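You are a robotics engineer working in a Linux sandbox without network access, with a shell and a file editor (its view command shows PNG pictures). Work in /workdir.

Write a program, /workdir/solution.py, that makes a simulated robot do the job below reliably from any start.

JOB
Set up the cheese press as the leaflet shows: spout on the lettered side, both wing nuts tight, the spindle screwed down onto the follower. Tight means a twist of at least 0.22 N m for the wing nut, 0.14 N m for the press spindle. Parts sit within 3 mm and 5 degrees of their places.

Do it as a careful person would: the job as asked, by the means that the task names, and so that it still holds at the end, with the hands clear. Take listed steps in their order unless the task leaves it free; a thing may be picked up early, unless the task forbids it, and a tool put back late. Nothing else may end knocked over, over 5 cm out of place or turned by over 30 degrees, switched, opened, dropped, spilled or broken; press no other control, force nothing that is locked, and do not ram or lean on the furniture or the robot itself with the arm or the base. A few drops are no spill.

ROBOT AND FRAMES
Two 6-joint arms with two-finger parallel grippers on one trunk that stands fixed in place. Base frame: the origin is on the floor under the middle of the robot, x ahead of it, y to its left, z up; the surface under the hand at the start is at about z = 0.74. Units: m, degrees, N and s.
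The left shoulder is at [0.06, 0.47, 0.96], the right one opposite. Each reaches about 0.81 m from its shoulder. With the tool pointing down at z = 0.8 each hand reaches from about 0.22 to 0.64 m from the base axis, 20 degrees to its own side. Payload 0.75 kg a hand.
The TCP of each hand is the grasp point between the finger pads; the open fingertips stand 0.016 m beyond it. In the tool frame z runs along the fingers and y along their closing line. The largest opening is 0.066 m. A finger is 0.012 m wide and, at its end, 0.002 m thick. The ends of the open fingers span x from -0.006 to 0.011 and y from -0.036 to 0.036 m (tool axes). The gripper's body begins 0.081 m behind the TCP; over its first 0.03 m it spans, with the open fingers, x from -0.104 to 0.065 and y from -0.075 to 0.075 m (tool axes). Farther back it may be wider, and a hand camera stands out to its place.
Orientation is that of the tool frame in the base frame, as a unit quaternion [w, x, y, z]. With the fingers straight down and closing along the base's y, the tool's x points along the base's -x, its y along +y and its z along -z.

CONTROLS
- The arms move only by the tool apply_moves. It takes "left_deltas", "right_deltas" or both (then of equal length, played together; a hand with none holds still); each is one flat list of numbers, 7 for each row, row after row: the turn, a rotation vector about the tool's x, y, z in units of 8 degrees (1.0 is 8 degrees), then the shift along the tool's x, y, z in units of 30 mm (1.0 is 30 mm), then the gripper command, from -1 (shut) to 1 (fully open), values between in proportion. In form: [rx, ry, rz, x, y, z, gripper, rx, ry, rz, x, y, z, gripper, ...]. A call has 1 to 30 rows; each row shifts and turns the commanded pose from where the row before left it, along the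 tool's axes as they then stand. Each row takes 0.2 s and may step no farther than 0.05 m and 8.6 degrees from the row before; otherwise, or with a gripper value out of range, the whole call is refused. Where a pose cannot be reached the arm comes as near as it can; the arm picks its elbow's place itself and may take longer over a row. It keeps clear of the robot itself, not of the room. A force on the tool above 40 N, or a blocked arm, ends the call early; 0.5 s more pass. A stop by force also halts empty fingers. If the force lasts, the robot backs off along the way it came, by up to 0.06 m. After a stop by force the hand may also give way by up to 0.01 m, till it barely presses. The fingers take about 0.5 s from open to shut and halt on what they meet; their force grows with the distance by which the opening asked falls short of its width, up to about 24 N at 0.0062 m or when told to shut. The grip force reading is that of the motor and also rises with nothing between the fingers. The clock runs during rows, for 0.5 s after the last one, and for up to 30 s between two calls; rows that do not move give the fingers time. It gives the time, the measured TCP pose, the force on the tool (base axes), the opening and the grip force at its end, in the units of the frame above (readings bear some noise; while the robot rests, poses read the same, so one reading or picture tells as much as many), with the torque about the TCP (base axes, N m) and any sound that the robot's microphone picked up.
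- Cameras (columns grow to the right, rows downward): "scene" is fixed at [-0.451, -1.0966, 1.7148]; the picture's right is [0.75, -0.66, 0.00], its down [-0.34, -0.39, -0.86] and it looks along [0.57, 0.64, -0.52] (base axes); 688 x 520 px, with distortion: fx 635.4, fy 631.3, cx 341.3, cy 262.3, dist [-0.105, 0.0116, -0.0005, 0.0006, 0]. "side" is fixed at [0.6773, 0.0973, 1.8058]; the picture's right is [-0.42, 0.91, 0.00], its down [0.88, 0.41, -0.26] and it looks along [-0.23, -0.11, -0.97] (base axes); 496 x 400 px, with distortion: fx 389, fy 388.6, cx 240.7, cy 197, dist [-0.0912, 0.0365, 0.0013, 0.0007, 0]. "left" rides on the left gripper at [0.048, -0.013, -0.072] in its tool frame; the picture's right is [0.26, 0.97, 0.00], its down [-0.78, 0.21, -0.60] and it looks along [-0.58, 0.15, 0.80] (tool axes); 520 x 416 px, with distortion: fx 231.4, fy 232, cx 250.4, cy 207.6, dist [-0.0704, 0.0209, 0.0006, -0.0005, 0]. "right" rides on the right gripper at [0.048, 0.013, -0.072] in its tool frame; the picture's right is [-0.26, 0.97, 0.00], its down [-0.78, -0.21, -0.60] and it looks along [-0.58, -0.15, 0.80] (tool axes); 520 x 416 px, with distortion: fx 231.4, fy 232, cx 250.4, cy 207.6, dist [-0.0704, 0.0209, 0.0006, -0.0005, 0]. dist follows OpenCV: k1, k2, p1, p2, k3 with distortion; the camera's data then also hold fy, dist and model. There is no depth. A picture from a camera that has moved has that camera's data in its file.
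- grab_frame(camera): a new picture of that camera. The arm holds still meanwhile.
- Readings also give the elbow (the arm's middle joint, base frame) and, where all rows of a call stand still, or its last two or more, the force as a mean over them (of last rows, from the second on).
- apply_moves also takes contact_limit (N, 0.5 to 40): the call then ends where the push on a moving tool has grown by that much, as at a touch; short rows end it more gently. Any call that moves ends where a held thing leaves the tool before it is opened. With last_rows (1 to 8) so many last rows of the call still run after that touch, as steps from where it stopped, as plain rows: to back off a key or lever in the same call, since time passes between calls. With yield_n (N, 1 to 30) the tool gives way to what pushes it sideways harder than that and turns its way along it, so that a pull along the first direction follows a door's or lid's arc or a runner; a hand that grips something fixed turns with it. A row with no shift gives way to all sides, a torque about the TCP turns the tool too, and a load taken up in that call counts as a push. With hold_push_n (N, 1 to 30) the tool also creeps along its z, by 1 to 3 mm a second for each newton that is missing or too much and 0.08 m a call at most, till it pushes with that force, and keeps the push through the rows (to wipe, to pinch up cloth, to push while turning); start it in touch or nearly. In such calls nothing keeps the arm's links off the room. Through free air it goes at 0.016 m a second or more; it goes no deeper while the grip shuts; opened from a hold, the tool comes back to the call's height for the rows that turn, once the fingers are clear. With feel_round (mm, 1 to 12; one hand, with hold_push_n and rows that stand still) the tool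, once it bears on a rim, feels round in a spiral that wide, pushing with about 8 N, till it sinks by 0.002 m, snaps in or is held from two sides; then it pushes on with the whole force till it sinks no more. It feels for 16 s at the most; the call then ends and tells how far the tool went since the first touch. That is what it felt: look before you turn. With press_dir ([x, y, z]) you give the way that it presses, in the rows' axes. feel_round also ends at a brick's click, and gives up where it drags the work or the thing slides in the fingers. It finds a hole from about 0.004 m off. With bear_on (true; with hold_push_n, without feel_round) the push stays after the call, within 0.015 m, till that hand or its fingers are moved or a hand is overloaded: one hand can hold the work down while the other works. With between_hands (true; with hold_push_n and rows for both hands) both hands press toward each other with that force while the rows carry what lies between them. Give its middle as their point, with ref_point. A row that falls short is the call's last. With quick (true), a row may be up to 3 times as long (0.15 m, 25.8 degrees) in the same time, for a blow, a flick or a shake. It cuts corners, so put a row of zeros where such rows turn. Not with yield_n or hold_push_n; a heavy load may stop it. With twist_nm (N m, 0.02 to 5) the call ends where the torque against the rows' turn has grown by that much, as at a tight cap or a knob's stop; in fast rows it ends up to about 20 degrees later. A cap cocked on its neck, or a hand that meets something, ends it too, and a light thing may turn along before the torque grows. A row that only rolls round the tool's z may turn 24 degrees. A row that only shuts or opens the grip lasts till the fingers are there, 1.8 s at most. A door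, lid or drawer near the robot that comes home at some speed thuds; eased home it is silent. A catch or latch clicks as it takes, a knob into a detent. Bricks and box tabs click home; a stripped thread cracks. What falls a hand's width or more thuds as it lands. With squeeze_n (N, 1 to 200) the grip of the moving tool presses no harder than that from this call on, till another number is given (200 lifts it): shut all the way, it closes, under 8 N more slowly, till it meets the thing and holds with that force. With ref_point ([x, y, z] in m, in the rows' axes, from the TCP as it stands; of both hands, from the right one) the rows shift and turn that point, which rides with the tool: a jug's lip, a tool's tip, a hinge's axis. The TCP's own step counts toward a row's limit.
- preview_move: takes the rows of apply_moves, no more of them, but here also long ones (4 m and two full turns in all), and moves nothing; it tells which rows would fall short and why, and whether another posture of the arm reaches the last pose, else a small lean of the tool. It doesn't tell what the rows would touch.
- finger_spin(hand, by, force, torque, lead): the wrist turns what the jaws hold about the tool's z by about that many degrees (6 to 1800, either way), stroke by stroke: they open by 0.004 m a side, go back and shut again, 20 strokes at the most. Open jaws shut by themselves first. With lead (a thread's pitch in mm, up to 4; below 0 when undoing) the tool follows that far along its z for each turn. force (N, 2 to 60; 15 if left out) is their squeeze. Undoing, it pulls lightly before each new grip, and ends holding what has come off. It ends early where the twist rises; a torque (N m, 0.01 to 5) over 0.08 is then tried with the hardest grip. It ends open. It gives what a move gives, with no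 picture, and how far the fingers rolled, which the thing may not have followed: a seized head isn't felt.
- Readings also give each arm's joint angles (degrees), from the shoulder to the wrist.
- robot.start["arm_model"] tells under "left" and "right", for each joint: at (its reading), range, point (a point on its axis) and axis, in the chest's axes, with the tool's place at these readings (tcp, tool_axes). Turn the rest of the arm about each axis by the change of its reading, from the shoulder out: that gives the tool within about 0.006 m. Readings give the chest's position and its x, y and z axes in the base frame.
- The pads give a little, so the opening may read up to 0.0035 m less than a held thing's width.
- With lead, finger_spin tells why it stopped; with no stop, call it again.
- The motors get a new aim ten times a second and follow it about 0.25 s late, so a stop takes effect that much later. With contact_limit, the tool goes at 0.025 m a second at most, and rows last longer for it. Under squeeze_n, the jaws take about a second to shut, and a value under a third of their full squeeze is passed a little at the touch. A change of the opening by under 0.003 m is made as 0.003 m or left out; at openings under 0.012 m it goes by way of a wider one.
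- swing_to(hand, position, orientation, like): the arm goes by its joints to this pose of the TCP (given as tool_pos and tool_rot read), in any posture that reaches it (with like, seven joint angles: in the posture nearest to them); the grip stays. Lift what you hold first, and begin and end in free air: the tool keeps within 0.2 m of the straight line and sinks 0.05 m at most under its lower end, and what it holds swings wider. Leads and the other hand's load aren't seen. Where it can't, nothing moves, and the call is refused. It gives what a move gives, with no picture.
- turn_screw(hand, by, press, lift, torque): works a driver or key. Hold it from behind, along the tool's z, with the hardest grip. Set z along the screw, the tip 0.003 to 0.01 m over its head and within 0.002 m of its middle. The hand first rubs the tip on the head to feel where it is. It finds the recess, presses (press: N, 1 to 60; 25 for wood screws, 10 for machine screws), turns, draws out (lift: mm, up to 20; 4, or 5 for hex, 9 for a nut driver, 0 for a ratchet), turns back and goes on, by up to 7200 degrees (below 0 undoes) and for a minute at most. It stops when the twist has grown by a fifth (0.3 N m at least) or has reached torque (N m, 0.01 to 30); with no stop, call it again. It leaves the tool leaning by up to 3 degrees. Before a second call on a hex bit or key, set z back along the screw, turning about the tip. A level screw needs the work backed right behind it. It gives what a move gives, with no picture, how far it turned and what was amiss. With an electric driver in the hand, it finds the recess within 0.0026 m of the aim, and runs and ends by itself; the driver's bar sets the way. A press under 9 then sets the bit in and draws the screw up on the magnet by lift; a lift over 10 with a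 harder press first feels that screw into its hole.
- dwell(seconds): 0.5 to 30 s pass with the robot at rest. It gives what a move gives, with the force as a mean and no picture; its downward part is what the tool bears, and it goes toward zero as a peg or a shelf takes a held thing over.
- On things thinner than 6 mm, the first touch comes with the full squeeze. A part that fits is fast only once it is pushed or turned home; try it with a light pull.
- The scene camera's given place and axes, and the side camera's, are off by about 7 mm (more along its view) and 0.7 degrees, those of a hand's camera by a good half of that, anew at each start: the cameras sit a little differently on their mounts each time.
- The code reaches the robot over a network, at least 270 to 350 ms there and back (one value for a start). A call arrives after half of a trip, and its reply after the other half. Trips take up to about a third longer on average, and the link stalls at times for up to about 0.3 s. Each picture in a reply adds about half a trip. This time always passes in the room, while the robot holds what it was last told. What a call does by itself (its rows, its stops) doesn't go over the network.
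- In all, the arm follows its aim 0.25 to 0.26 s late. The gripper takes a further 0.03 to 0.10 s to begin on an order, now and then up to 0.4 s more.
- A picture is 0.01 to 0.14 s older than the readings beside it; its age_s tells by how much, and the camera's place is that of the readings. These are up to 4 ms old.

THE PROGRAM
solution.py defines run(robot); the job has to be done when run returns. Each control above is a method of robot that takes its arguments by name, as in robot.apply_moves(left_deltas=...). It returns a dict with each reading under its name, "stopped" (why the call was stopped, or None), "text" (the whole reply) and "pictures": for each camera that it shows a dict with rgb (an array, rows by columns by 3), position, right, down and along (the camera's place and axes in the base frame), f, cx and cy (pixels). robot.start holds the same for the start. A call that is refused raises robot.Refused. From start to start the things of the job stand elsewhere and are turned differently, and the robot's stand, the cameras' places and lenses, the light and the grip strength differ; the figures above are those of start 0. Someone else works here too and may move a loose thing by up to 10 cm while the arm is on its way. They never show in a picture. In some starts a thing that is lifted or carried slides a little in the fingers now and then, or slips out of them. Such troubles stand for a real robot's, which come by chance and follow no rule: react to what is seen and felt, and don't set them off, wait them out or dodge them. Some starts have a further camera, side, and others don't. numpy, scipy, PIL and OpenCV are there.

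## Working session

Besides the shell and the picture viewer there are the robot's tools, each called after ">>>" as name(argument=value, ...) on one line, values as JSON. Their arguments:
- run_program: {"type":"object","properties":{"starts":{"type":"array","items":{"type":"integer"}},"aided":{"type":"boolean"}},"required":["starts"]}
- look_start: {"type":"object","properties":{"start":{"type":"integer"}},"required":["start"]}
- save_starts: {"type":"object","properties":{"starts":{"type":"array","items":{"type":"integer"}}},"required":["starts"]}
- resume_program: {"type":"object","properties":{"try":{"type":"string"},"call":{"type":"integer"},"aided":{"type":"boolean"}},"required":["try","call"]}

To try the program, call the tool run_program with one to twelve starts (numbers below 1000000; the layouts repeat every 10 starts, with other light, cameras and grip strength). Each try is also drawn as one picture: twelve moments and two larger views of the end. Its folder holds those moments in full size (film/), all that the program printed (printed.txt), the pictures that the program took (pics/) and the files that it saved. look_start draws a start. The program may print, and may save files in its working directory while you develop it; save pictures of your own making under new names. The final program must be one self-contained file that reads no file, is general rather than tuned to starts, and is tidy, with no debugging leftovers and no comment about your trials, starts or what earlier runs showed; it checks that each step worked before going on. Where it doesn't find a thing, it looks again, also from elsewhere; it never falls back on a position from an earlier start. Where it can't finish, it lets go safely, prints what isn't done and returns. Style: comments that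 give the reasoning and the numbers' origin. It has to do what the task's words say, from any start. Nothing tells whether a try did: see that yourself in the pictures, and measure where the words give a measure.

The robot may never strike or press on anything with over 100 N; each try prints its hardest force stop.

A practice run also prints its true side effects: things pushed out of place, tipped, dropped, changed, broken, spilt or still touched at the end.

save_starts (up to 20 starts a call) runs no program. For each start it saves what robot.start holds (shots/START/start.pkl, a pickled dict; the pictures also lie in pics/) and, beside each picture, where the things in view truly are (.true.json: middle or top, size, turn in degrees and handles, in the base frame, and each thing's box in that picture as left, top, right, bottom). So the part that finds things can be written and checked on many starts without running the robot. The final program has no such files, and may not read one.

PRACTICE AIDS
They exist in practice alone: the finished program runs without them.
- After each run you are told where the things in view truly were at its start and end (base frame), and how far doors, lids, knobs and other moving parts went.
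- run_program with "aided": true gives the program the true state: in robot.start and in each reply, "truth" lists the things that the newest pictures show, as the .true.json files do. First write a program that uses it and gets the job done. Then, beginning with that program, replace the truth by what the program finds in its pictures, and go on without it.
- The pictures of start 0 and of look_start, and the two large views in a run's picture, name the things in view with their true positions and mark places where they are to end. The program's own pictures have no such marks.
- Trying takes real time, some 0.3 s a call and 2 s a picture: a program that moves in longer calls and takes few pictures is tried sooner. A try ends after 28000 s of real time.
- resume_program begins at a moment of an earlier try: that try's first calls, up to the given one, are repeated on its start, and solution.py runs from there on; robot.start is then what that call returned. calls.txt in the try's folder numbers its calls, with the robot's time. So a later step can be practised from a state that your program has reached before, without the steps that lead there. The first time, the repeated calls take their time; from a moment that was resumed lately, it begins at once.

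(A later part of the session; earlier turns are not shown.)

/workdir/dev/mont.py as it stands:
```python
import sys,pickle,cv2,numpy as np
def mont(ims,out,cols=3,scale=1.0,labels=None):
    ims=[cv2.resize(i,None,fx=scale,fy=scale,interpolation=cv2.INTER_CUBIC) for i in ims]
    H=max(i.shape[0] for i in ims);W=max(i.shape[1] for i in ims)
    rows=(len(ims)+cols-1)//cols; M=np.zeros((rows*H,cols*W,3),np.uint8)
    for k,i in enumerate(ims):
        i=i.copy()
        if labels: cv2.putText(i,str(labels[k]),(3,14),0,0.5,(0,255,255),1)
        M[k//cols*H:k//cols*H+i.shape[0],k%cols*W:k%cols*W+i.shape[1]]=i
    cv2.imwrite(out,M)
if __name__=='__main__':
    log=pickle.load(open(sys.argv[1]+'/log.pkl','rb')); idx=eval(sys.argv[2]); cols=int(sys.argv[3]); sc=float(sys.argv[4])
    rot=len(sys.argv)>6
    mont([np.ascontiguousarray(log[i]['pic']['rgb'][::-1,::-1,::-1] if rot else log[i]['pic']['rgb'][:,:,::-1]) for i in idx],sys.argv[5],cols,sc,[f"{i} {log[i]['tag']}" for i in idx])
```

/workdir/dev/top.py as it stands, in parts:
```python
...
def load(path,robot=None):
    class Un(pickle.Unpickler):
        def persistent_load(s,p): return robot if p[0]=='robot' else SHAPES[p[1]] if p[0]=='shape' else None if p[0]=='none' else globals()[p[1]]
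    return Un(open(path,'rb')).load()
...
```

```bash
cd /workdir; cat src/k_press.py src/l_run.py; cat dev/e11.py; cat dev/build.sh
```

```text
# ---------------------------------------------------------------- assembling

# Heights over the table at which the parts sit. The tray's floor is 3.5 mm thick, and the follower lies on the curd.
MOLD_FOOT, CURD_TOP = 0.0385, 0.097
TUBE_TOP = BASE_TOP + TUBE_LENGTH
BAR_TOP = TUBE_TOP + BAR_HEIGHT
WASHER_TOP = BAR_TOP + WASHER_HEIGHT
# A hole finds its rod from 1.3 mm off. Where a part looks centred and does not go on, these aims are tried next.
STRAIGHT = np.zeros(6)
SEARCH = [STRAIGHT] + [np.r_[place(turn(Z, angle), radius * X), 0, 0, 0]
                       for radius, step in ((0.0013, 72), (0.0024, 45)) for angle in range(0, 360, step)]
FINGERTIPS = shift(PAD_X, 0, TIP)
# How far from its middle a part has something that has to be turned rightly: the bar's holes, the tray's spout.
SPANS = {'crossbar': ROD_X, 'tray': 0.03}
# The heights at which a threaded part enters, is let go and is seated; how far over its grip the fingers clear it;
# its grips; and the torque to be read. That is the task's, and 0.13 N m or more for the wrist's friction and doubt.
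Screw = namedtuple('Screw', 'mouth end seat hover turns torque')
NUT = Screw(ROD_TOP, 0.195, WASHER_TOP, 0.032, NUT_TURNS, 0.38)
SPINDLE = Screw(BAR_TOP, 0.155, CURD_TOP + 0.045, 0.036, SPINDLE_TURNS, 0.27)
# The wrist's roll at the end of a stroke; it leaves 90 degrees for tightening.
STROKE_END = 70


class Landing:
    """Brings a held thing down over its seat again and again, and learns by how much the arm has to aim off."""

    def __init__(self, job, hand, seat, mouth, depth, distance=0.15):
        """The seat is a function that gives the pose at a height. The hand will go so deep below the mouth, and the
        other camera watches from that distance."""
        self.job, self.hand, self.thing, self.seat = job, hand, hand.held, seat
        self.span, self.allowance = SPANS.get(self.thing.name, 0), np.zeros(6)
        job.travel(hand, self.tool(mouth + 0.022))
        job.look(hand, self.thing)
        job.watch(hand, seat(mouth)[:3, 3], distance, [self.tool(mouth + h) for h in np.linspace(0.04, -depth, 4)])
        job.look(job.other(hand), self.thing)
        hand.move(self.tool(mouth + 0.012))
        job.observe(hand, self.thing)
        self.ways = np.sign(hand.sinking())

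    def tool(self, height, twist=STRAIGHT):
        return nudged(self.seat(height), twist) @ inv(self.thing.local)

    def centre(self, height, within, aim=STRAIGHT, press=0.0, tries=8):
        """Dabs down to that height, pressing so much deeper, till the thing is so near the aim."""
        for _ in range(tries):
            self.hand.dab(self.tool(height - press, aim + self.allowance), self.ways, 0.008 + press)
            self.job.observe(self.hand, self.thing)
            miss = twist_between(nudged(self.seat(height), aim), self.thing.pose) * [1, 1, not press, 0, 0, self.span > 0]
            say('peck', err(self.seat(height), self.thing.pose))
            self.allowance -= 0.75 * miss
            if norm(miss[:2]) + self.span * abs(miss[5]) < within and miss[2] > -0.0015:
                break

    def enter(self, mouth, end, force):
        """Centres the thing just over the mouth, and presses it on towards the end."""
        for aim in SEARCH:
            self.centre(mouth + 0.002, 0.0009, aim)
            self.hand.press(self.tool(end, aim), force)
            self.job.observe(self.hand, self.thing)
            say('pressed', err(self.seat(mouth), self.thing.pose))
            if self.job.height(self.thing) < mouth - 0.005:
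                return
            self.hand.relax()
        raise Trouble(f'the {self.thing.name} does not go into its place')


class Assembler(Mover):
    """Puts the parts on the base."""

    def seat(self, rod, height):
        """The pose at this height over the table on one rod (0 or 1), or midway between both (None).

        It goes by the rods' tips, which the pictures show together with the part."""
        tips = np.array([tip.pose[:3, 3] for tip in self.tips])
        pose = self.base.pose @ turn(Z, heading((tips[1] - tips[0]) @ self.base.pose[:3, :3]))
        pose[:3, 3] = tips.mean(0) if rod is None else tips[rod]
        return pose @ shift(0, 0, height - ROD_TOP)

    def height(self, thing):
        return (inv(self.seat(None, 0)) @ thing.pose)[2, 3]

    def observe(self, hand, thing):
        self.look(self.other(hand), thing)
        self.look(hand, thing)
        say('  at', thing.name, round(1000 * self.height(thing), 1), hand.force, hand.gap, true(self, thing))

    def fetch(self, hand, thing, grasps, seat, yaws, rise):
        """Picks the thing up so that it can be lowered by so much to the seat; returns by which yaw it is to be turned."""
        self.withdraw(self.other(hand))
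        choice = self.choose(hand, thing, grasps, [seat @ yaw for yaw in yaws], rise)
        if choice is None:
            raise Trouble(f'no grasp for the {thing.name}')
        self.take(hand, thing, choice[0])
        return inv(seat) @ choice[1]

    def set_in(self, thing, grasps, yaws, height, mouth):
        """The left hand lowers a part with a loose fit into the middle of the base.

        At first it has to be within two thirds of what the task allows; that leaves a third for the measurement."""
        hand = self.left
        for share in (0.67, 0.8, 1):
            yaw = self.fetch(hand, thing, grasps, self.base.pose @ shift(0, 0, height), yaws, mouth - height + 0.025)
            landing = Landing(self, hand, lambda level: self.base.pose @ shift(0, 0, level) @ yaw, mouth, 0.03, 0.2)
            landing.centre(mouth + 0.002, 0.0012, tries=5)
            landing.centre(height, 0.0008, press=0.002, tries=6)
            hand.relax()
            self.release(hand, self.base)
            self.observe(hand, thing)
            miss = twist_between(shift(0, 0, height), thing.local)
            askew = max(angle_between(thing.pose[:3, 2], Z), abs(np.degrees(miss[5])) * (len(yaws) == 1))
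            say('seated', thing.name, err(shift(0, 0, height), thing.local), true(self, thing))
            # Little of the follower shows in the mold, but once it is in there, the wall holds it within 1.3 mm.
            if max(norm(miss[:2]) / 0.003, miss[2] / 0.004, askew / 5) < (2 if thing.name == 'follower' else share):
                return
        raise Trouble(f'the {thing.name} sits {1000 * norm(miss[:3]):.1f} mm and {askew:.0f} degrees off')

    def insert(self, thing, grasps, rod, mouth, end, force):
        """The right hand brings a thing over the mouth of its seat, takes it down towards the end and lets go."""
        hand, rise = self.right, mouth - end + 0.026
        yaw = self.fetch(hand, thing, grasps, self.seat(rod, end), YAWS[::12 if thing.name == 'crossbar' else 1], rise)
        Landing(self, hand, lambda level: self.seat(rod, level) @ yaw, mouth, mouth - end).enter(mouth, end, force)
        hand.relax()
        self.release(hand, self.base, mouth - self.height(thing) + 0.026)

    def push_home(self, thing, rod, height, top):
        """Pushes with the fingertips on the thing's top, beside its hole, till it sits at that height."""
        hand, start = self.right, self.height(thing)

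        def tool(way, level):
            return raised(way, level + top) @ inv(FINGERTIPS)

        way = min([self.seat(rod, 0) @ pointing(azimuth, lean) for azimuth in AZIMUTHS for lean in (0, 5, 10, 15)],
                  key=lambda way: angle_between(way[:3, 2], -Z) / 15 + norm(twist_between(way, hand.pose)[3:])
                  + sum(strain(hand.side, tool(way, level)) for level in (start + 0.012, height)))
        self.travel(hand, tool(way, start + 0.012))
        hand.grip(0.012 if thing.name == 'tube' else 0.017)
        self.look(hand, thing)
        hand.settle(tool(way, start + 0.006), 0.0015)
        hand.dab(tool(way, start), np.sign(hand.sinking()), 0.006)
        left = hand.press(tool(way, height), 30, 0.005)
        hand.relax()
        self.attach(thing, self.base, spread([1, 1, 2], 1), raised(thing.pose, height + max(left, 0) - start))
        hand.move(raised(hand.pose, max(0.02, ROD_TOP + 0.01 - top - self.height(thing))))
        hand.grip(FULL_GAP)
        self.observe(hand, thing)

    def slip_on(self, thing, grasps, rod, height, top):
        """Puts a tube, the crossbar or a washer on its rod or rods, where it is to sit at that height.

        The palm has to stop short of the rod's tip, and what fits loosely may still jam; the fingertips do the rest."""
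        tight = thing.name == 'tube'
        if thing.parent is not self.base:
            if tight:
                self.stand_up(thing)
            self.insert(thing, grasps, rod, ROD_TOP, *((ROD_TOP + 0.015 - top, 28) if tight else (height + 0.002, 6)))
            self.belief.fade(thing, 1, spread([0, 0, 4], 0))
            self.observe(self.right, thing)
        if self.height(thing) > height + 0.0012:
            self.push_home(thing, rod, height, top)
        miss = twist_between(self.seat(rod, height), thing.pose)
        say('seated', thing.name, err(self.seat(rod, height), thing.pose), true(self, thing))
        if norm(miss[:2]) > 0.004 or miss[2] > 0.0025:
            raise Trouble(f'the {thing.name} sits {1000 * norm(miss[:3]):.1f} mm off')

    def locate(self, thing, rod, screw):
        """Sees from above how high a nut or the spindle sits on its axis, and how it is turned."""
        view = self.look(self.right)

        def quality(pose):
            self.attach(thing, self.base, spread([0.4, 0.4, 2.5], [1, 1, 8]), pose)
            return view.fit(thing.shape, pose, self.belief.relative(thing, view.camera)[1], self.blockers(thing, view)).quality

        poses = [self.seat(rod, height) @ yaw for height in np.arange(screw.seat, screw.end + 0.004, 0.005)
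                 for yaw in YAWS[:len(YAWS) // len(screw.turns)]]
        quality(max(poses, key=quality))
        self.measure(view, thing)
        say('located', view.fits.get(thing), err(self.seat(rod, screw.seat), thing.pose), true(self, thing))
        if not shows(view, thing):
            thing.lost = True
            self.attach(thing, None, NUDGED, raised(thing.pose, TABLE - thing.pose[2, 3]))
            raise Trouble(f'the {thing.name} is not on its thread')

    def tighten(self, torque):
        """Rolls on in steps of about 0.07 N m till the wrist holds that torque. False if its range ends first."""
        hand = self.right
        while hand.command[5] < JOINT_HIGH[5] - 8:
            hand.send(hand.rolled(hand.command[5], hand.command[5] + 4, 4))
            say('step', hand.angles[5].round(1), hand.force, hand.torque, hand.gap)
            if hand.torque[2] > torque:
                return True
        return False

    def screw_on(self, thing, rod, screw):
        """Turns a nut or the spindle upright, lets it down onto its thread and screws it tight, half a turn at a time.

        The pads are long enough to hold it at one height all the way down."""
        hand, grasp = self.right, screw.turns[0]
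        if thing.parent is not self.base:
            self.withdraw(self.left)
            self.find(hand, thing)
            if not self.choose(hand, thing, low_grasps(thing, True), [self.seat(rod, screw.end) @ yaw for yaw in YAWS], 0.05):
                self.turn_outwards(thing)
            self.insert(thing, low_grasps(thing, True), rod, screw.mouth, screw.end, 4)

        def tool(height):
            seat = self.seat(rod, screw.seat + height)
            tools = [seat @ turn(Z, heading((inv(seat) @ thing.pose)[:3, 0])) @ each.local for each in screw.turns]
            return min(tools, key=lambda tool: 360 if hand.aim(tool) is None else abs(hand.aim(tool)[5] - STROKE_END + 90))

        self.withdraw(self.left)
        self.travel(hand, tool(screw.hover))
        self.locate(thing, rod, screw)
        hand.move(tool(screw.hover))
        hand.move(tool(0.012))
        self.look(hand)
        hand.settle(tool(0), 0.0012)
        start = hand.command[5]
        for _ in range(30):
            stopped = hand.stroke(start, STROKE_END, grasp.opening)
            say('stroke', hand.angles[5].round(1), hand.force, hand.torque, hand.gap, err(self.seat(rod, 0), hand.pose)[:18], true(self, thing))
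            if abs(hand.gap - grasp.width) > 0.004:
                raise Trouble(f'the fingers closed to {hand.gap * 1000:.1f} mm on the {thing.name}')
            if (stopped or hand.torque[2] > 0.12) and self.tighten(screw.torque):
                break
            start = hand.command[5] - 180
        else:
            raise Trouble(f'the {thing.name} turns without getting tight')
        hand.relax()
        hand.grip(grasp.opening)
        hand.move(raised(hand.pose, screw.hover - 0.005))
        hand.grip(FULL_GAP)
        self.locate(thing, rod, screw)
        if self.height(thing) > screw.seat + 0.004:
            raise Trouble(f'the {thing.name} is stuck {1000 * (self.height(thing) - screw.seat):.0f} mm too high')


# --------------------------------------------------------------------- the job

class Job(Assembler):
    def let_go(self, hand):
        """Empties the hand: it lays down what it holds, or opens and rises from what it touches."""
        thing = hand.held
        if thing and not thing.lost:
            hand.relax()
            hand.move(raised(hand.pose, 0.02))
            spots = self.free_spots([hand], thing, [yaw @ thing.picked_at for yaw in YAWS[::2]])
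            self.put_down(hand, min(spots, key=lambda spot: sum(strain(hand.side, raised(spot, height) @ inv(thing.local))
                                                                for height in (0, HOVER))))
        elif thing:
            hand.held = None
            self.attach(thing, None, NUDGED, raised(thing.pose, TABLE - thing.pose[2, 3]))
        if hand.gap < 0.06:
            hand.relax()
            hand.grip(hand.gap + 0.016)
            with contextlib.suppress(Trouble):
                hand.move(raised(hand.pose, 0.03))
            hand.grip(FULL_GAP)

    def insist(self, step, *arguments):
        """Tries a step up to five times, each time with empty hands and after finding what has got lost."""
        for left in reversed(range(5)):
            try:
                for hand in self.hands:
                    self.let_go(hand)
                for thing in self.things:
                    if thing.lost:
                        self.find(self.nearest_hands(thing)[0], thing)
                return step(*arguments)
            except Trouble as trouble:
                say('TROUBLE', trouble)
                if not left:
                    raise

    def bring_nearer(self):
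        """A laden base is only dragged if it has to be, since the tray creeps on it."""
        if too_far_from_right(self.rods()[None])[0] > UPRIGHT_LIMIT - UPRIGHT_REACH:
            self.bring_near(too_far_from_right)

    def steps(self):
        """The leaflet's steps: what is done, how, the kind of part that is needed, and further arguments."""
        yield 'find the parts', self.survey, None
        yield 'read the lettering', self.read_lettering, None
        yield 'bring the base within reach', self.bring_near, None, too_far_from_both
        yield 'set the tray in', self.set_in, 'tray', TRAY_GRASPS, YAWS[:1], BASE_TOP, 0.048
        yield 'set the mold in', self.set_in, 'mold', MOLD_GRASPS, YAWS, MOLD_FOOT, 0.0555
        yield 'set the follower in', self.set_in, 'follower', FOLLOWER_GRASPS, YAWS, CURD_TOP, 0.1235
        yield 'bring the rods within reach', self.bring_nearer, None
        for rod in (0, 1):
            yield f'put tube {rod + 1} on', self.slip_on, 'tube', TUBE_GRASPS, rod, BASE_TOP, TUBE_LENGTH
        yield 'put the crossbar on', self.slip_on, 'crossbar', CROSSBAR_GRASPS, None, TUBE_TOP, BAR_HEIGHT
        for rod in (0, 1):
            yield f'put washer {rod + 1} on', self.slip_on, 'washer', WASHER_GRASPS, rod, BAR_TOP, WASHER_HEIGHT
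        for rod in (0, 1):
            yield f'screw wing nut {rod + 1} tight', self.screw_on, 'nut', rod, NUT
        yield 'screw the spindle down', self.screw_on, 'spindle', None, SPINDLE

    def do(self, step, kind, *arguments):
        """Of two like parts, the nearer one comes first."""
        spare = [thing for thing in self.named(kind) if not thing.parent]
        spare.sort(key=lambda thing: norm(thing.pose[:3, 3] - SHOULDER['right']))
        self.insist(step, *spare[:1], *arguments)

    def clear_away(self):
        for action, hand in itertools.product((self.let_go, self.withdraw), self.hands):
            with contextlib.suppress(Trouble):
                action(hand)


def run(robot):
    job = Job(robot)
    steps = list(job.steps())
    try:
        while steps:
            job.do(*steps[0][1:])
            steps.pop(0)
        print('The cheese press is set up.')
    except Trouble as trouble:
        print(f'Stopped, since {trouble}. Not done: ' + '; '.join(step[0] for step in steps) + '.')
    finally:
        job.clear_away()
NAMES='found survey nearleft tray mold filled near tube1 tubes bar washer1 washers nut1 nuts spindle'.split()
def run(robot):
    robot=Logged(robot)
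    J=resumed(robot,FROM) if FROM else Dev(robot)
    try:
        for n,s in list(zip(NAMES,J.steps()))[NAMES.index(FROM)+1 if FROM else 0:]:
            J.do(*s[1:]);say('t',robot.t);save_state(J,n)
        say('ALL DONE')
    except Exception: say(traceback.format_exc())
    try: J.clear_away()
    except Exception: say(traceback.format_exc())
    dev_end()
FROM=os.environ.get('FROM','')
#!/bin/sh
# usage: build.sh [experiment file]  -> dev solution.py
cd /workdir; cat src/*.py dev/draw.py dev/tail.py "$@" > solution.py; python3 -m py_compile solution.py
python3 dev/lint.py
```

```bash
cd /workdir; cat dev/tail.py dev/e12.py dev/off.py; cat dev/seg.sh; ls dev; ls runs
```

```text
# ===== dev hooks =====
import pickle,time,traceback,os,base64,zlib
np.set_printoptions(precision=4, suppress=True, linewidth=200)
LOG=[];NGRAB=[0];TXT=open('dev.txt','w');T0=time.time()
def say(*a):
    print(f'[{len(LOG)}]',*a,file=TXT,flush=True)
class Logged:
    def __init__(s,robot): s.r=robot; s.start=robot.start; s.Refused=robot.Refused; s.truth={}; s.t=0
    def __getattr__(s,name):
        f=getattr(s.r,name)
        def call(**k):
            r=f(**k); LOG.append((name,k,{a:b for a,b in r.items() if a!='pictures'})); NGRAB[0]+=name=='grab_frame'; s.t=r.get('t',s.t); s.last=r
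            if r.get('stopped'): say('STOPPED',name,r['stopped'])
            return r
        return call
def dev_end():
    pickle.dump(LOG,open('log.pkl','wb'));pickle.dump(SNAPS,open('snaps.pkl','wb')); say('end',round(time.time()-T0),'s real', round(time.process_time()),'cpu')
import io
def save_state(job,name):
    ids={id(v):('shape',k) for k,v in SHAPES.items()};ids[id(GRIPPER)]=('g','GRIPPER')
    class Pk(pickle.Pickler):
        def persistent_id(s,o):
            if o is job.robot: return ('robot',0)
            if isinstance(o,type) and globals().get(o.__name__) is o: return ('g',o.__name__)
            if isinstance(o,View): return ('none',0)
            return ids.get(id(o))
    with open(name+'.state','wb') as f: Pk(f).dump(job)
    say('CHECKPOINT',name,'call',len(LOG))
def load_state(robot,path):
    class Un(pickle.Unpickler):
        def persistent_load(s,p): return robot if p[0]=='robot' else SHAPES[p[1]] if p[0]=='shape' else None if p[0]=='none' else globals()[p[1]]
    J=Un(open(path,'rb')).load()
    if not getattr(J,'tips',None): J.tips=[J.belief.put(Thing('tip',SHAPES['tip'],J.base,shift(s*ROD_X,0,ROD_TOP)),spread([.7,.7,.3],.05)) for s in SIGNS]
    return J
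NPIC=[0];SNAPS=[]
def snap(job,view): return dict(grab=NGRAB[0],call=len(LOG),side=view.hand.side,camera=view.camera.pose.copy(),hand=view.hand.pose.copy(),gap=view.hand.gap,angles=view.angles.copy(),things=[(t.name,t.pose.copy(),t.parent and t.parent.name) for t in job.things+job.tips],fits={job.things.index(t):q for t,q in getattr(view,'fits',{}).items() if t in job.things})
def shot(job,view,tag=''):
    NPIC[0]+=1;im=overlay(view,[(t.shape,t.pose) for t in job.things],[(t.shape,t.pose) for t in job.tips]);os.makedirs('o',exist_ok=True)
    cv2.putText(im,f'{NPIC[0]} c{len(LOG)} {view.hand.side} {tag}',(4,20),0,.7,(0,255,255),2);cv2.imwrite(f'o/{NPIC[0]:03d}.jpg',im)
    SNAPS.append(snap(job,view))
    say('look',NPIC[0],view.hand.side,tag,' '.join(f'{t.name[:3]}{q*100:.0f}' for t,q in getattr(view,'fits',{}).items()))
def err(a,b):
    t=twist_between(a,b);return f'{(t[:3]*1000).round(1)} {np.degrees(t[3:]).round(1)}'
class Dev(Job):
    def look(s,hand,*a,view=None):
        v=Job.look(s,hand,*a,view=view)
        if view is None: shot(s,v)
        return v
    def take(s,hand,thing,grasp):
        say('TAKE',thing.name,hand.side,'lean',round(angle_between((thing.pose@grasp.local)[:3,2],-Z)),hand.aim(thing.pose@grasp.local))
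        Job.take(s,hand,thing,grasp);say('took',hand.gap,err(inv(grasp.local),thing.local))
def true(J,thing):
    c=[t for t in J.robot.last.get('truth') or [] if KIND[t['name']]==thing.name]
    if not c: return '-'
    t=min(c,key=lambda t:norm(np.array(t['centre'])-place(thing.pose,thing.shape.middle)));return f"TRUE {t['centre'][:2]} z{(t['foot_top_z'][0]-TABLE)*1000:.0f}-{(t['foot_top_z'][1]-TABLE)*1000:.0f} yaw{t['yaw']:.0f} tilt{t['tilt']}"
def resumed(robot,name):
    import glob
    if not robot.start: return load_state(robot,os.environ.get('STATE') or sorted(glob.glob(f'/workdir/runs/*_start20/{name}.state'))[-1])
    best=None
    for f in sorted(glob.glob(f'/workdir/runs/*/{name}.state'))[::-1]:
        try: J=load_state(robot,f)
        except Exception: continue
        d=max(abs(h.angles-h.read_angles(robot.start)).max() for h in J.hands)
        if best is None or d<best[0]-.02: best=(d,f,J)
    say('state',best[:2]);return best[2]

def dab2(self,goal,ways,rise,extra=.2,fac=1.45,ramp=2,step=.002,tail=1):
    path=np.array([self.line(raised(goal,h),1)[-1] for h in np.linspace(rise,0,int(rise/step+.01)+1)])
    path=path[-1]+ways*np.minimum(ways*(path-path[-1]),0)
    middle,half=self.friction(path[-1])
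    top=path[0]-middle-ways*(fac*half+extra);down=path-middle+ways*half
    return self.send(subdivided([self.command,top,top,top,*np.linspace(top,down[0],ramp+1)[1:-1],*down,*[down[-1]]*tail],self.side))
POST=[('left',[-55,46,66,-1,67,-45]),('left',[-55,38,68,-3,58,-2]),('right',[43,35,50,2,94,-3]),('right',[65,31,64,0,82,4]),('right',[24,24,113,116,65,-136]),('right',[81,22,113,-107,55,-41]),('right',[56,26,71,2,84,54])]
VAR=[dict(),dict(extra=.4),dict(ramp=5,tail=2),dict(extra=.4,ramp=4,step=.001)]
def run(robot):
    robot=Logged(robot);J=Dev(robot);R=[];rng=np.random.default_rng(1)
    try:
        J.survey()
        for side,q in POST:
            hand=J.hands[side=='right'];J.withdraw(J.other(hand));P=chain(side,np.array(q,float))[2]
            for up in np.arange(0,.12,.01):
                a=hand.aim(raised(P,up+.02)@shift(0,0,-.01*0))
                if a is not None and min(J.room_at(hand,hand.aim(raised(P,up+d)),J.obstacles(hand)) for d in (-.015,0,.02) if hand.aim(raised(P,up+d)) is not None)>.012: break
            else: continue
            P=raised(P,up)
            try:
                J.travel(hand,raised(P,.012));ways=np.where(hand.sinking()>-.07,1,-1)
                for v,var in enumerate(VAR):
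                    for k in range(7):
                        G=shift(rng.normal(0,.001,3))@P;dab2(hand,G,ways,.008,**var)
                        e=twist_between(G,hand.pose);lag=hand.angles-hand.command
                        R.append((side,q,v,k,e,lag,ways,hand.friction(hand.angles)))
                    say(side,q,v,np.round(np.mean([r[4][:3] for r in R[-6:]],0)*1000,2),np.round(np.std([r[4][:3] for r in R[-6:]],0)*1000,2),'first',np.round((R[-7][4]-R[-1][4])[:3]*1000,1))
                    P0=hand.pose;hand.press(raised(G,-.012),6);say('cont',err(P0,hand.pose))
            except Trouble as t: say(t)
    except Exception: say(traceback.format_exc())
    pickle.dump(R,open('R.pkl','wb'));dev_end()
# loads the dev build offline with a kinematic stand-in robot; pictures are blank, so only logic is tested
import sys,os,numpy as np
os.makedirs('/tmp/off',exist_ok=True);os.chdir('/tmp/off')
exec(compile(open('/workdir/solution.py').read(),'solution.py','exec'))
class Fake:
    Refused=KeyError
    def __init__(s): s.start={};s.J=None
    def reply(s):
        r=dict(stopped=None,text='',t=0)
        for h,M in s.pose.items():
            r[h+'_tool_pos']=M[:3,3].tolist();r[h+'_tool_rot']=np.roll(Rotation.from_matrix(M[:3,:3]).as_quat(),1).tolist();q=joint_angles(h,M)
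            r[h+'_joint angles']=np.insert(q*JOINT_SIGN[h],2,0).tolist();r[h+'_finger_gap']=s.gap[h];r[h+'_wrist_force']=[0,0,0];r[h+'_ft_torque']=[0,0,.5*(getattr(s,'n',0)>2)]
        return r
    def apply_moves(s,**k):
        for hand in s.J.hands:
            h=hand.side
            if h+'_deltas' in k:
                for row in np.reshape(k[h+'_deltas'],(-1,7)):
                    assert norm(row[3:6])*.03<.05 and (norm(row[:3])*8<8.6 or norm(row[:2])<1e-6 and abs(row[2])<=3.0001),row
                    s.cmd[h]=s.cmd[h]@nudged(np.eye(4),np.r_[row[3:6]*.03,np.radians(row[:3]*8)]);s.gap[h]=max(.033*(row[6]+1),s.width)
                if 'feel_round' in k: s.cmd[h]=raised(s.cmd[h],-.008)
                q=joint_angles(h,s.cmd[h]);s.pose[h]=chain(h,q+hand.friction(q)[0])[2]
        return s.reply()
_fr=Hand.friction
Hand.friction=lambda s,a:(_fr(s,a)[0],np.zeros(6)+1e-4)
F=Fake();F.width=0;_load=load_state
def load_state(robot,path):
    J=F.J=_load(robot,path);F.pose={h.side:chain(h.side,h.angles)[2] for h in J.hands};F.cmd={h.side:chain(h.side,h.command)[2] for h in J.hands};F.gap={h.side:h.gap for h in J.hands};return J
class V: pass
def look(s,hand,*a,view=None):
    v=V();v.fits={t:1 for t in s.things};v.hand=hand;v.eye=hand.camera.pose[:3,3];return v
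Dev.look=look;_take=Dev.take
def take(s,hand,thing,grasp,*a,**k): F.width=grasp.width;_take(s,hand,thing,grasp,*a,**k)
Dev.take=take
_drag=Dev.drag
def drag(s,*a): F.width=.006;_drag(s,*a)
Dev.drag=drag
def find(s,hand,thing):
    thing.lost=False
    if thing.name=='nut' and angle_between(thing.pose[:3,2],Z)<40: thing.local=shift(*thing.pose[:2,3],TABLE)@turn(Z,heading(thing.pose[:3,0]))
Dev.find=find
def locate(s,thing,rod,screw):
    F.width=screw.turns[0].width;F.n=0;s.attach(thing,s.base,NUDGED,s.seat(rod,screw.seat)@turn(Z,30))
Dev.locate=locate
_stroke=Hand.stroke
def stroke(s,*a):
    F.n+=1;r=_stroke(s,*a);return 'twist' if F.n>2 else r
Hand.stroke=stroke
run(F);print(open('dev.txt').read()[-int(sys.argv[1]) if len(sys.argv)>1 else -2500:])
#!/bin/sh
# seg.sh run a b [grep -v pattern]
awk -F'[][]' -v a=$2 -v b=$3 '$2+0>=a && $2+0<=b' /workdir/runs/$1*/dev.txt | grep -v "${4:-look \|  press}" | sed 's/  */ /g; s/\[ /[/g; s/ \]/]/g; s/STOPPED apply_moves stopped//; s/; the commanded.*//' | cut -c1-${5:-170}
b1.py
build.sh
cal.pkl
calls.py
d1.py
d2.py
d3.py
d4.py
devlib.py
draw.py
e1.py
e10.py
e11.py
e12.py
e2.py
e3.py
e4.py
e5.py
e6.py
e7.py
e8.py
e9.py
ev.py
f1.py
f2.py
f3.py
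f4.py
f5.py
g1.py
k1.py
k2.py
k3.py
l1.py
lag.py
lint.py
m1.py
m2.py
m3.py
m4.py
m5.py
m6.py
mont.py
mt.py
mt2.py
n1.py
n2.py
oc.py
off.py
om.py
postures.pkl
pr.py
q1.py
q2.py
q3.py
q4.py
q5.py
q6.py
q7.py
q8.py
q9.py
rel.py
replay010.py
s1.py
s2.py
seg.sh
src_021
src_022
st.py
survey.pkl
t1.py
t2.py
t3.py
t4.py
t5.py
t6.py
t7.py
t8.py
tail.py
top.py
tr.py
tt.py
x1.py
x2.py
x3.py
x4.py
x_lib.py
x_vis.py
zoom.py
002_start0
003_start0
004_start0
005_start0
005_start16
006_start16
007_start0
007_start1
007_start2
007_start3
007_start4
007_start5
007_start6
007_start7
007_start8
007_start9
008_start0
008_start1
009_start5
010_start0
010_start5
010_start8
011_start0
011_start1
011_start4
011_start6
012_start0
012_start1
012_start4
012_start6
013_start20
013_start21
013_start22
013_start23
013_start24
013_start25
013_start26
013_start27
013_start28
013_start29
014_start20
015_start20
016_start20
017_start20
018_start20
019_start20
020_start27
021_start30
021_start31
021_start32
021_start33
021_start34
021_start35
021_start36
021_start37
021_start38
021_start39
022_start40
022_start41
022_start42
022_start43
022_start44
022_start45
022_start46
022_start47
022_start48
022_start49
023_start20
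023_start21
023_start23
023_start25
```

View /workdir/start0/pics/000_scene.png

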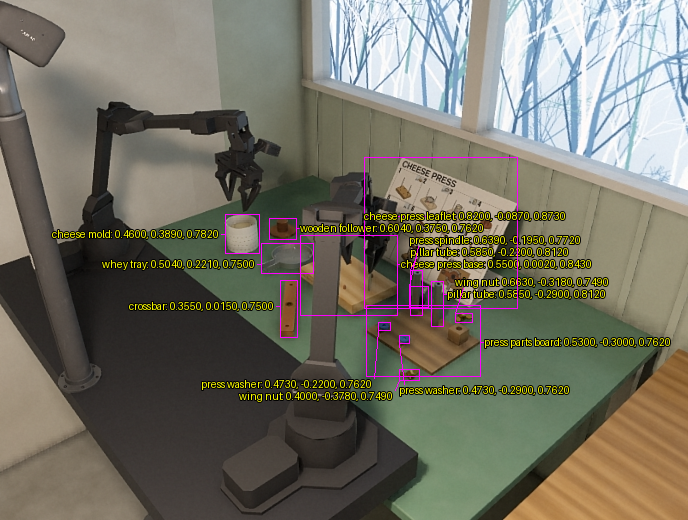

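```bash
cd /workdir; grep -h "stroke\|step\|located" runs/022_start47/dev.txt | tail -42 | sed 's/  */ /g' | cut -c1-190; python3 - <<'E'
import pickle,numpy as np,collections
for s in (41,46,47):
    L=pickle.load(open(f'/workdir/runs/022_start{s}/log.pkl','rb'))
    D=collections.defaultdict(list)
    for n,k,r in L:
        if n=='apply_moves':
            for h in('left','right'):
                if h+'_deltas' in k and len(k[h+'_deltas'])==7:
                    c=round((k[h+'_deltas'][-1]+1)*33,1)
                    if c>0: D[c].append(round(r[h+'_finger_gap']*1000-c,1))
    print(s,{c:(min(v),max(v)) for c,v in sorted(D.items())})
E
```

```text
[813] located 0.776 [-0.3 -0. 9.5] [ 0.2 -0.1 27.5] TRUE [0.419, -0.083] z191-214 yaw173 tilt0
[820] stroke 69.3 [-0.9 -0.8 0.7] [ 0.15 -0.09 0.03] 0.0162 [ -1.1 -0.4 201.4 TRUE [0.419, -0.083] z191-214 yaw157 tilt0
[821] stroke 69.4 [4.8 3.3 0.6] [-0.21 0.16 0.03] 0.0162 [ -2.7 0.3 201.1 TRUE [0.419, -0.083] z190-213 yaw-22 tilt0
[822] stroke 69.4 [ 2. 0.8 -0.6] [-0.13 0.21 0.06] 0.0162 [ -1.7 -0.1 202.2 TRUE [0.419, -0.083] z190-213 yaw158 tilt0
[823] stroke 69.3 [-1. -0.6 0.9] [-0.18 0.16 0.06] 0.0162 [ -2.1 0.2 201.7 TRUE [0.42, -0.083] z189-212 yaw-22 tilt0
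[824] stroke 69.1 [2.3 2. 1.7] [-0.01 0.1 0.03] 0.0162 [ -1.4 -0. 202.4 TRUE [0.42, -0.083] z188-211 yaw159 tilt0
[825] stroke 69.3 [-3.4 -3.4 -0.1] [-0.11 0.14 0.09] 0.0162 [ -2.3 0.1 201.9 TRUE [0.42, -0.083] z188-211 yaw-21 tilt0
[826] stroke 69.1 [3. 1.1 2.2] [ 0.03 -0.06 0.05] 0.0162 [ -1.1 0.2 202.5 TRUE [0.42, -0.083] z187-210 yaw160 tilt0
[827] stroke 69.2 [-2.2 -2.7 -0.2] [-0.13 0.15 0.03] 0.0162 [ -2.2 0.4 201.9 TRUE [0.42, -0.083] z186-210 yaw-20 tilt0
[828] stroke 69.4 [-4.5 -5. -0.1] [ 0.19 -0.06 0.05] 0.0162 [ -1.3 -0.9 201.9 TRUE [0.42, -0.084] z186-209 yaw160 tilt0
[829] stroke 69.0 [-0.5 -1.4 -0.6] [-0.07 0.09 0.05] 0.0162 [ -2. -0.1 201.1 TRUE [0.42, -0.083] z185-208 yaw-21 tilt0
[830] stroke 69.3 [-2.4 -3. 0.1] [0.1 0.01 0.02] 0.0162 [ -1. -0.7 201.1 TRUE [0.42, -0.084] z185-208 yaw159 tilt0
[831] stroke 69.1 [-0.2 0. -0.5] [-0.1 0.03 0.04] 0.0162 [ -1.8 -0.4 201.1 TRUE [0.42, -0.084] z184-207 yaw-21 tilt0
[832] stroke 24.6 [ 0. -0.3 1.6] [ 0.03 -0.13 -0.17] 0.0162 [ -1.7 0.1 201.4 TRUE [0.42, -0.084] z184-207 yaw-159 tilt0
[833] step 25.8 [-3.5 -3.5 0.3] [ 0.15 -0.11 0.24] 0.0162
[834] step 29.1 [-6.2 -7.5 0.1] [ 0.24 -0.07 0.28] 0.0162
[835] step 32.9 [-2.9 -2.2 1.5] [ 0.08 -0.11 0.36] 0.0162
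[836] step 37.2 [0.9 1. 4.4] [0.06 0.09 0.3 ] 0.0166
[837] step 41.3 [-2.1 -2.6 3.5] [ 0.1 -0.12 0.26] 0.0166
[838] step 46.7 [-1.8 -1.4 5.6] [0.18 0.03 0.02] 0.0166
[839] step 50.3 [0.1 0.9 5.1] [0.12 0.02 0.08] 0.0162
[840] step 53.0 [1.5 3. 5.4] [0.02 0.23 0.33] 0.0166
[841] step 56.8 [3.8 3.8 7.1] [-0.02 0.2 0.38] 0.0162
[842] step 60.2 [1.2 0.8 2.2] [-0.13 0.08 0.49] 0.0162
[847] located 0.7678571428571429 [-0.4 -0.2 2. ] [ 0.5 0.5 45.6] TRUE [0.42, -0.084] z183-206 yaw-169 tilt0
[887] located 0.6923076923076923 [ 0.1 0.3 10.5] [-0.3 0.2 8.7] TRUE [0.343, -0.028] z153-227 yaw-139 tilt0
[894] stroke 69.1 [1.1 1.2 0.3] [ 0.44 -0.21 0.01] 0.0385 [ 0.4 1. 216. TRUE [0.343, -0.028] z153-227 yaw144 tilt0
[895] stroke 69.4 [-1.3 0.2 0.3] [-0.04 -0.13 0.03] 0.0389 [ -2.7 1.5 215.1 TRUE [0.343, -0.028] z152-226 yaw-35 tilt0
[896] stroke 69.2 [-4.7 -5.6 -0.5] [ 0.45 -0.25 0.07] 0.04 [ -1. 1.2 216.1 TRUE [0.343, -0.028] z151-225 yaw145 tilt0
[897] stroke 69.3 [-2.1 -2.9 -1.1] [ 0.15 -0.09 0.01] 0.04 [ -1.6 1.4 216.2 TRUE [0.343, -0.028] z150-224 yaw-34 tilt0
[898] stroke 69.3 [-0.8 -1.4 -0.4] [ 0.2 -0.01 0.05] 0.04 [ -1.1 1.3 215.9 TRUE [0.343, -0.028] z149-223 yaw146 tilt0
[899] stroke 69.2 [ 0.1 -0.2 0.7] [0.05 0.11 0.04] 0.04 [ -1.6 1.5 215.4 TRUE [0.343, -0.028] z148-222 yaw-34 tilt0
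[900] stroke 69.3 [-0.9 -1.8 -0.9] [0.13 0.06 0.04] 0.04 [ -1.2 1.2 216.7 TRUE [0.343, -0.028] z147-221 yaw146 tilt0
[901] stroke 69.6 [2.2 1.5 0.1] [-0.03 0.11 0.01] 0.04 [ -1. 1.2 216.4 TRUE [0.343, -0.028] z146-221 yaw-34 tilt0
[902] stroke 69.3 [0.7 1.9 0.7] [-0.35 0.08 0.07] 0.04 [ -1.5 1.3 217. TRUE [0.343, -0.028] z146-220 yaw147 tilt0
[903] stroke 69.4 [0.7 0.2 0.2] [-0.19 0.07 0.04] 0.04 [ -0.8 1.2 216.7 TRUE [0.343, -0.028] z145-219 yaw-33 tilt0
[904] stroke 69.1 [3.4 4.9 1.2] [-0.33 0.05 0.06] 0.04 [ -1.4 1.3 215.6 TRUE [0.343, -0.028] z144-218 yaw147 tilt0
[905] stroke 69.1 [1.4 2.6 2.1] [-0.42 0.09 0.05] 0.04 [ -1. 1.3 217.2 TRUE [0.343, -0.028] z143-217 yaw-33 tilt0
[906] stroke -13.5 [1.1 3. 2.5] [-0.1 0.11 -0.25] 0.04 [ -0.9 1.4 218.7 TRUE [0.343, -0.028] z143-217 yaw-131 tilt0
[907] step -13.5 [3.8 4.8 5.2] [-0.23 0.22 0.27] 0.04
[908] step -9.2 [-3.1 -6.8 -0.2] [ 0.19 -0.17 0.28] 0.04
[913] located 0.7552447552447552 [0. 0.2 0.7] [-0.3 0.1 13.3] TRUE [0.343, -0.028] z142-217 yaw-135 tilt0
41 {12.0: (0.1, 0.3), 18.9: (0.0, 0.0), 19.0: (0.0, 0.0), 20.0: (-0.2, 0.4), 40.0: (-0.7, 0.6), 50.0: (-0.3, 0.4), 52.0: (-0.3, 0.3), 58.0: (0.0, 0.0), 60.0: (-0.5, 0.5), 66.0: (-0.5, 0.0)}
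46 {12.0: (-0.4, 0.2), 17.0: (-0.5, -0.5), 20.0: (-0.3, 0.6), 30.5: (-0.6, 0.2), 40.0: (-0.3, 0.6), 50.0: (-0.4, -0.1), 52.0: (-0.4, 0.5), 56.0: (-0.3, 0.0), 58.0: (-0.3, 0.3), 60.0: (-0.3, 0.6), 66.0: (-0.2, 0.1)}
47 {12.0: (0.2, 0.2), 17.0: (-0.1, 0.6), 20.0: (0.2, 0.2), 40.0: (-0.4, 0.3), 50.0: (0.0, 0.0), 52.0: (-0.2, 0.2), 56.0: (-0.2, -0.2), 58.0: (0.0, 0.3), 60.0: (-0.6, 0.5), 66.0: (-0.5, -0.1)}
```

```bash
cd /workdir/dev; cat rel.py; python3 rel.py 022_start47 tray,mold,follower | tail -30
```

```text
# rel.py RUN: true poses of tray, mold and follower against the base, whenever they change
import pickle,glob,sys,numpy as np
for f in sorted(glob.glob(f'/workdir/runs/{sys.argv[1]}*/log.pkl')):
    L=pickle.load(open(f,'rb'));T={};last={};out=[]
    for i,(n,k,r) in enumerate(L):
        for t in r.get('truth') or []: T[t['name'].split()[-1]]=t
        if 'base' not in T or n!='grab_frame': continue
        now={t['name'].split()[-1] for t in r.get('truth') or []}
        b=T['base'];a=np.radians(b['yaw']);R=np.array([[np.cos(a),np.sin(a)],[-np.sin(a),np.cos(a)]])
        for nm in T:
            if nm in now and 'base' in now and nm in sys.argv[2].split(','):
                t=T[nm];d=R@(np.array(t['centre'][:2])-b['centre'][:2])*1000
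                y=(t['yaw']-b['yaw']+180)%360-180
                v=np.r_[d,y*(nm=='tray'),(t['foot_top_z'][0]-.74)*1000]
                if np.hypot(*d)<35 and (nm not in last or abs(v-last[nm]).max()>1.4): last[nm]=v;out.append(f'{i+1}:{nm[:3]}({d[0]:.0f},{d[1]:.0f}) z{v[3]:.0f}'+(f' y{y:.0f}' if nm=='tray' else ''))
    print(f.split('/')[-2],' '.join(out))
022_start47 178:tra(2,-20) z59 y2 182:tra(-0,-17) z54 y0 185:tra(2,-19) z48 y0 188:tra(-0,-21) z49 y1 191:tra(0,-23) z35 y0 194:tra(-1,-20) z35 y1 197:tra(3,-21) z35 y0 200:tra(0,-23) z34 y1 203:tra(-1,-21) z35 y1 206:tra(1,-21) z35 y1 227:mol(-1,3) z73 231:mol(-1,4) z66 234:mol(-1,2) z56 237:mol(0,0) z59 240:mol(-1,-1) z39 243:tra(-0,-22) z35 y1 266:fol(4,0) z145 271:fol(0,3) z128 274:fol(2,-1) z125 277:fol(0,1) z123 280:fol(-1,1) z97 283:mol(1,-0) z39 283:fol(3,1) z96 286:mol(-2,1) z39 286:fol(0,0) z97 292:fol(1,2) z97 847:mol(0,1) z39 913:mol(-1,3) z39 913:fol(-1,4) z97
```

```bash
cd /workdir; grep -n "TROUBLE\|CHECKPOINT\|TAKE" runs/022_start43/dev.txt | tail -12 | cut -c1-200; ls runs/022_start43 runs/022_start43/o | head -40; cat dev/oc.py; cat dev/devlib.py | head -60
```

```text
263:[413] CHECKPOINT filled call 413
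265:[413] CHECKPOINT near call 413
266:[415] TAKE tube right lean 2 [ 16.184   49.0479  62.5871   5.1269  65.6745 -44.7585]
390:[539] CHECKPOINT tube1 call 539
391:[540] TAKE tube right lean 4 [23.0985 52.955  55.0547  3.9162 66.7796 -4.7236]
448:[611] CHECKPOINT tubes call 611
449:[612] TAKE crossbar right lean 0 [-12.9294  34.0938 101.5586   3.6283  43.0667 -13.1363]
455:[624] TROUBLE the crossbar slipped out of the fingers
459:[686] TROUBLE the crossbar is nowhere to be seen
463:[746] TROUBLE the crossbar is nowhere to be seen
467:[804] TROUBLE the crossbar is nowhere to be seen
471:[864] TROUBLE the crossbar is nowhere to be seen
runs/022_start43:
calls.txt
dev.txt
filled.state
film
film.png
found.state
log.pkl
mold.state
near.state
nearleft.state
o
pics
printed.txt
snaps.pkl
solution.py
survey.state
tray.state
tube1.state
tubes.state

runs/022_start43/o:
001.jpg
002.jpg
003.jpg
004.jpg
005.jpg
006.jpg
007.jpg
008.jpg
009.jpg
010.jpg
011.jpg
012.jpg
013.jpg
014.jpg
015.jpg
016.jpg
017.jpg
018.jpg
# oc.py run a b cols scale [kind size]: overlays of the looks between two calls, cropped round a kind of thing
from devlib import *
run=os.path.basename(glob.glob(f'/workdir/runs/{sys.argv[1]}*')[0]);S=snaps(run)
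calls=eval(sys.argv[2]);cols=int(sys.argv[3]);sc=float(sys.argv[4]);kind=sys.argv[5] if len(sys.argv)>5 else None;size=int(sys.argv[6]) if len(sys.argv)>6 else 60
L=pickle.load(open(f'/workdir/runs/{run}/log.pkl','rb'));out=[]
for s in S:
    if s['call'] in calls:
        v=snap_view(s);raw=cv2.imread(s['file'])
        if kind:
            c=[t for t in s['things'] if t[0]==kind];h=[t for t in c if t[2] in('left','right')]
            t=(h or [min(c,key=lambda t:norm(t[1][:3,3]-s['hand'][:3,3]))])[0];uv=v.project(place(t[1],SHAPES[kind].middle)).round().astype(int)
            x0,y0=np.clip(uv-size,0,v.size-2*size)
        else: x0=y0=0
        im=raw[y0:y0+2*size,x0:x0+2*size] if kind else raw;im=cv2.resize(im,None,fx=sc,fy=sc,interpolation=cv2.INTER_CUBIC)
        B=[(SHAPES[n],P) for n,P,_ in s['things'] if n!='tip']
        for n,P,_ in s['things']:
            if n=='leaflet': continue
            for p in v.outline(SHAPES[n],P,[b for b in B if b[1] is not P and not(n=='tip' and b[0] is SHAPES['base'])])[1]:
                q=((p-[x0,y0]+.5)*sc-.5).round().astype(int);cv2.circle(im,tuple(map(int,q)),1 if sc>1.5 else 0,(0,0,255) if n==kind else (255,255,0) if n=='tip' else (0,255,0),-1)
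        cv2.putText(im,f"{s['call']} {s['side'][0]}",(3,14),0,.5,(0,255,255),1);out.append(im)
mont(out,'/workdir/v/o.png',cols,1)
import sys,pickle,time,glob,json,os
sys.path.insert(0,'/workdir/dev')
for _f in sorted(glob.glob('/workdir/src/*.py')): exec(compile(open(_f).read(),_f,'exec'))
exec(open('/workdir/dev/draw.py').read())
from mont import mont
np.set_printoptions(precision=4, suppress=True, linewidth=200)
def load_pic(png):
    d=json.load(open(png[:-4]+'.json')); d['rgb']=np.ascontiguousarray(cv2.imread(png)[:,:,::-1]); return d
def run_pics(run): return [f for f in sorted(glob.glob(f'/workdir/runs/{run}/pics/*.png'),key=lambda f:int(os.path.basename(f).split('_')[0])) if not os.path.basename(f).startswith('000')]
def rpose(r,h):
    M=shift(r[h+'_tool_pos']);M[:3,:3]=Rotation.from_quat(np.roll(r[h+'_tool_rot'],-1)).as_matrix();return M
def after_rows(M,d):
    out=[]
    for row in np.reshape(d,(-1,7)):
        M=M@nudged(np.eye(4),np.r_[row[3:6]*.03,np.radians(row[:3]*8)]);out.append(M)
    return out
class FakeRobot: pass
def run_truth(run):
    L=pickle.load(open(f'/workdir/runs/{run}/log.pkl','rb'));T={}
    for n,k,r in L:
        for t in r.get('truth') or []: T.setdefault((t['name'],tuple(np.round(t['centre'],2))),t)
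    return list(T.values())
def snaps(run):
    run=os.path.basename(glob.glob(f'/workdir/runs/{run}*')[0]);S=pickle.load(open(f'/workdir/runs/{run}/snaps.pkl','rb'))
    F=run_pics(run);F=F[len(F)-sum(n=='grab_frame' for n,_,_ in pickle.load(open(f'/workdir/runs/{run}/log.pkl','rb'))):]
    for k,s in enumerate(S): s['file']=F[s.get('grab',k+1)-1]
    return S
def snap_view(s):
    v=View(load_pic(s['file']),Thing('cam',None,None,s['camera']));v.cover(fingers_shape(round(s['gap'],3)),s['hand']);return v
def fit_shape(make,par,free,data,prior=spread(2,2),rounds=(4,3,3,2,2,1.5,1.5),psig=.002):
    """data: list of [view,pose,blockers]; refines the poses in place and returns the parameters"""
    par=dict(par)
    for reach in rounds:
        sh=make(**par).done();alt=[make(**{**par,k:par[k]+1e-6}).done() for k in free];n=len(free);H=np.eye(n)/psig**2;g=np.zeros(n);keep=[];Q=[]
        for d in data:
            v,M,bl=d[:3];eye=place(inv(M),v.eye);L=sh.rounded(*sh.outline(eye),eye);P,uv,nr=v.outline(sh,M,bl)
            if len(P)<10: continue
            idx=cKDTree(place(M,L)).query(P)[1];A=[]
            for a in alt:
                La=a.rounded(*a.outline(eye),eye);A.append(((v.project(place(M,La[idx]))-uv)*nr).sum(1)*1e6 if len(La)==len(L) else np.zeros(len(P)))
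            A=np.array(A).T.reshape(len(P),n);B=np.einsum('ni,nij->nj',nr,v.flow(P,M[:3,3]));o,c=v.nearest_edges(uv,nr,reach)
            w=np.clip(c/.1,0,1)*(c>.03)/(1+(o/(.3*reach))**2)**2;Hb=np.linalg.inv(B.T@(B*w[:,None])+np.diag(1/prior**2));C=B.T@(A*w[:,None]);gb=B.T@(w*o)
            H+=A.T@(A*w[:,None])-C.T@Hb@C;g+=A.T@(w*o)-C.T@Hb@gb;keep.append((d,Hb,C,gb));Q.append(np.mean((abs(o)<1)&(c>.03)))
        st=np.linalg.solve(H,g) if n else np.zeros(0)
        for k,x in zip(free,st): par[k]+=x
        for d,Hb,C,gb in keep: d[1]=nudged(d[1],Hb@(gb-C@st))
    print({k:round(float(par[k]),5) for k in free},'sd',np.sqrt(np.diag(np.linalg.inv(H))).round(5),'Q',np.round(Q,2));return par
def show(data,sh,out,cols=3,s=3,size=(600,460)):
    ims=[]
    for d in data:
        v,M,bl=d[:3];im=cv2.resize(np.clip(v.image[:,:,::-1]*1.3,0,255).astype(np.uint8),None,fx=s,fy=s,interpolation=cv2.INTER_CUBIC);P,uv,nr=v.outline(sh,M,bl)
        if not len(P): continue
        o,c=v.nearest_edges(uv,nr,2)
        for p,ok in zip(uv,(abs(o)<1)&(c>.03)): cv2.circle(im,tuple(((p+.5)*s*16-8).round().astype(int)),20,(0,255,0) if ok else (0,0,255),-1,cv2.LINE_AA,4)
        ims.append(cv2.getRectSubPix(im,size,tuple(np.clip(np.median(uv,0)*s,np.array(size)/2,np.array(im.shape[1::-1])-np.array(size)/2))))
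    mont(ims,out,cols)
def gather(kind,runs,make,every=1,minq=.5,minp=40,test=lambda s,t:True):
    data=[]
    for run in runs:
        for s in snaps(run)[::every]:
```

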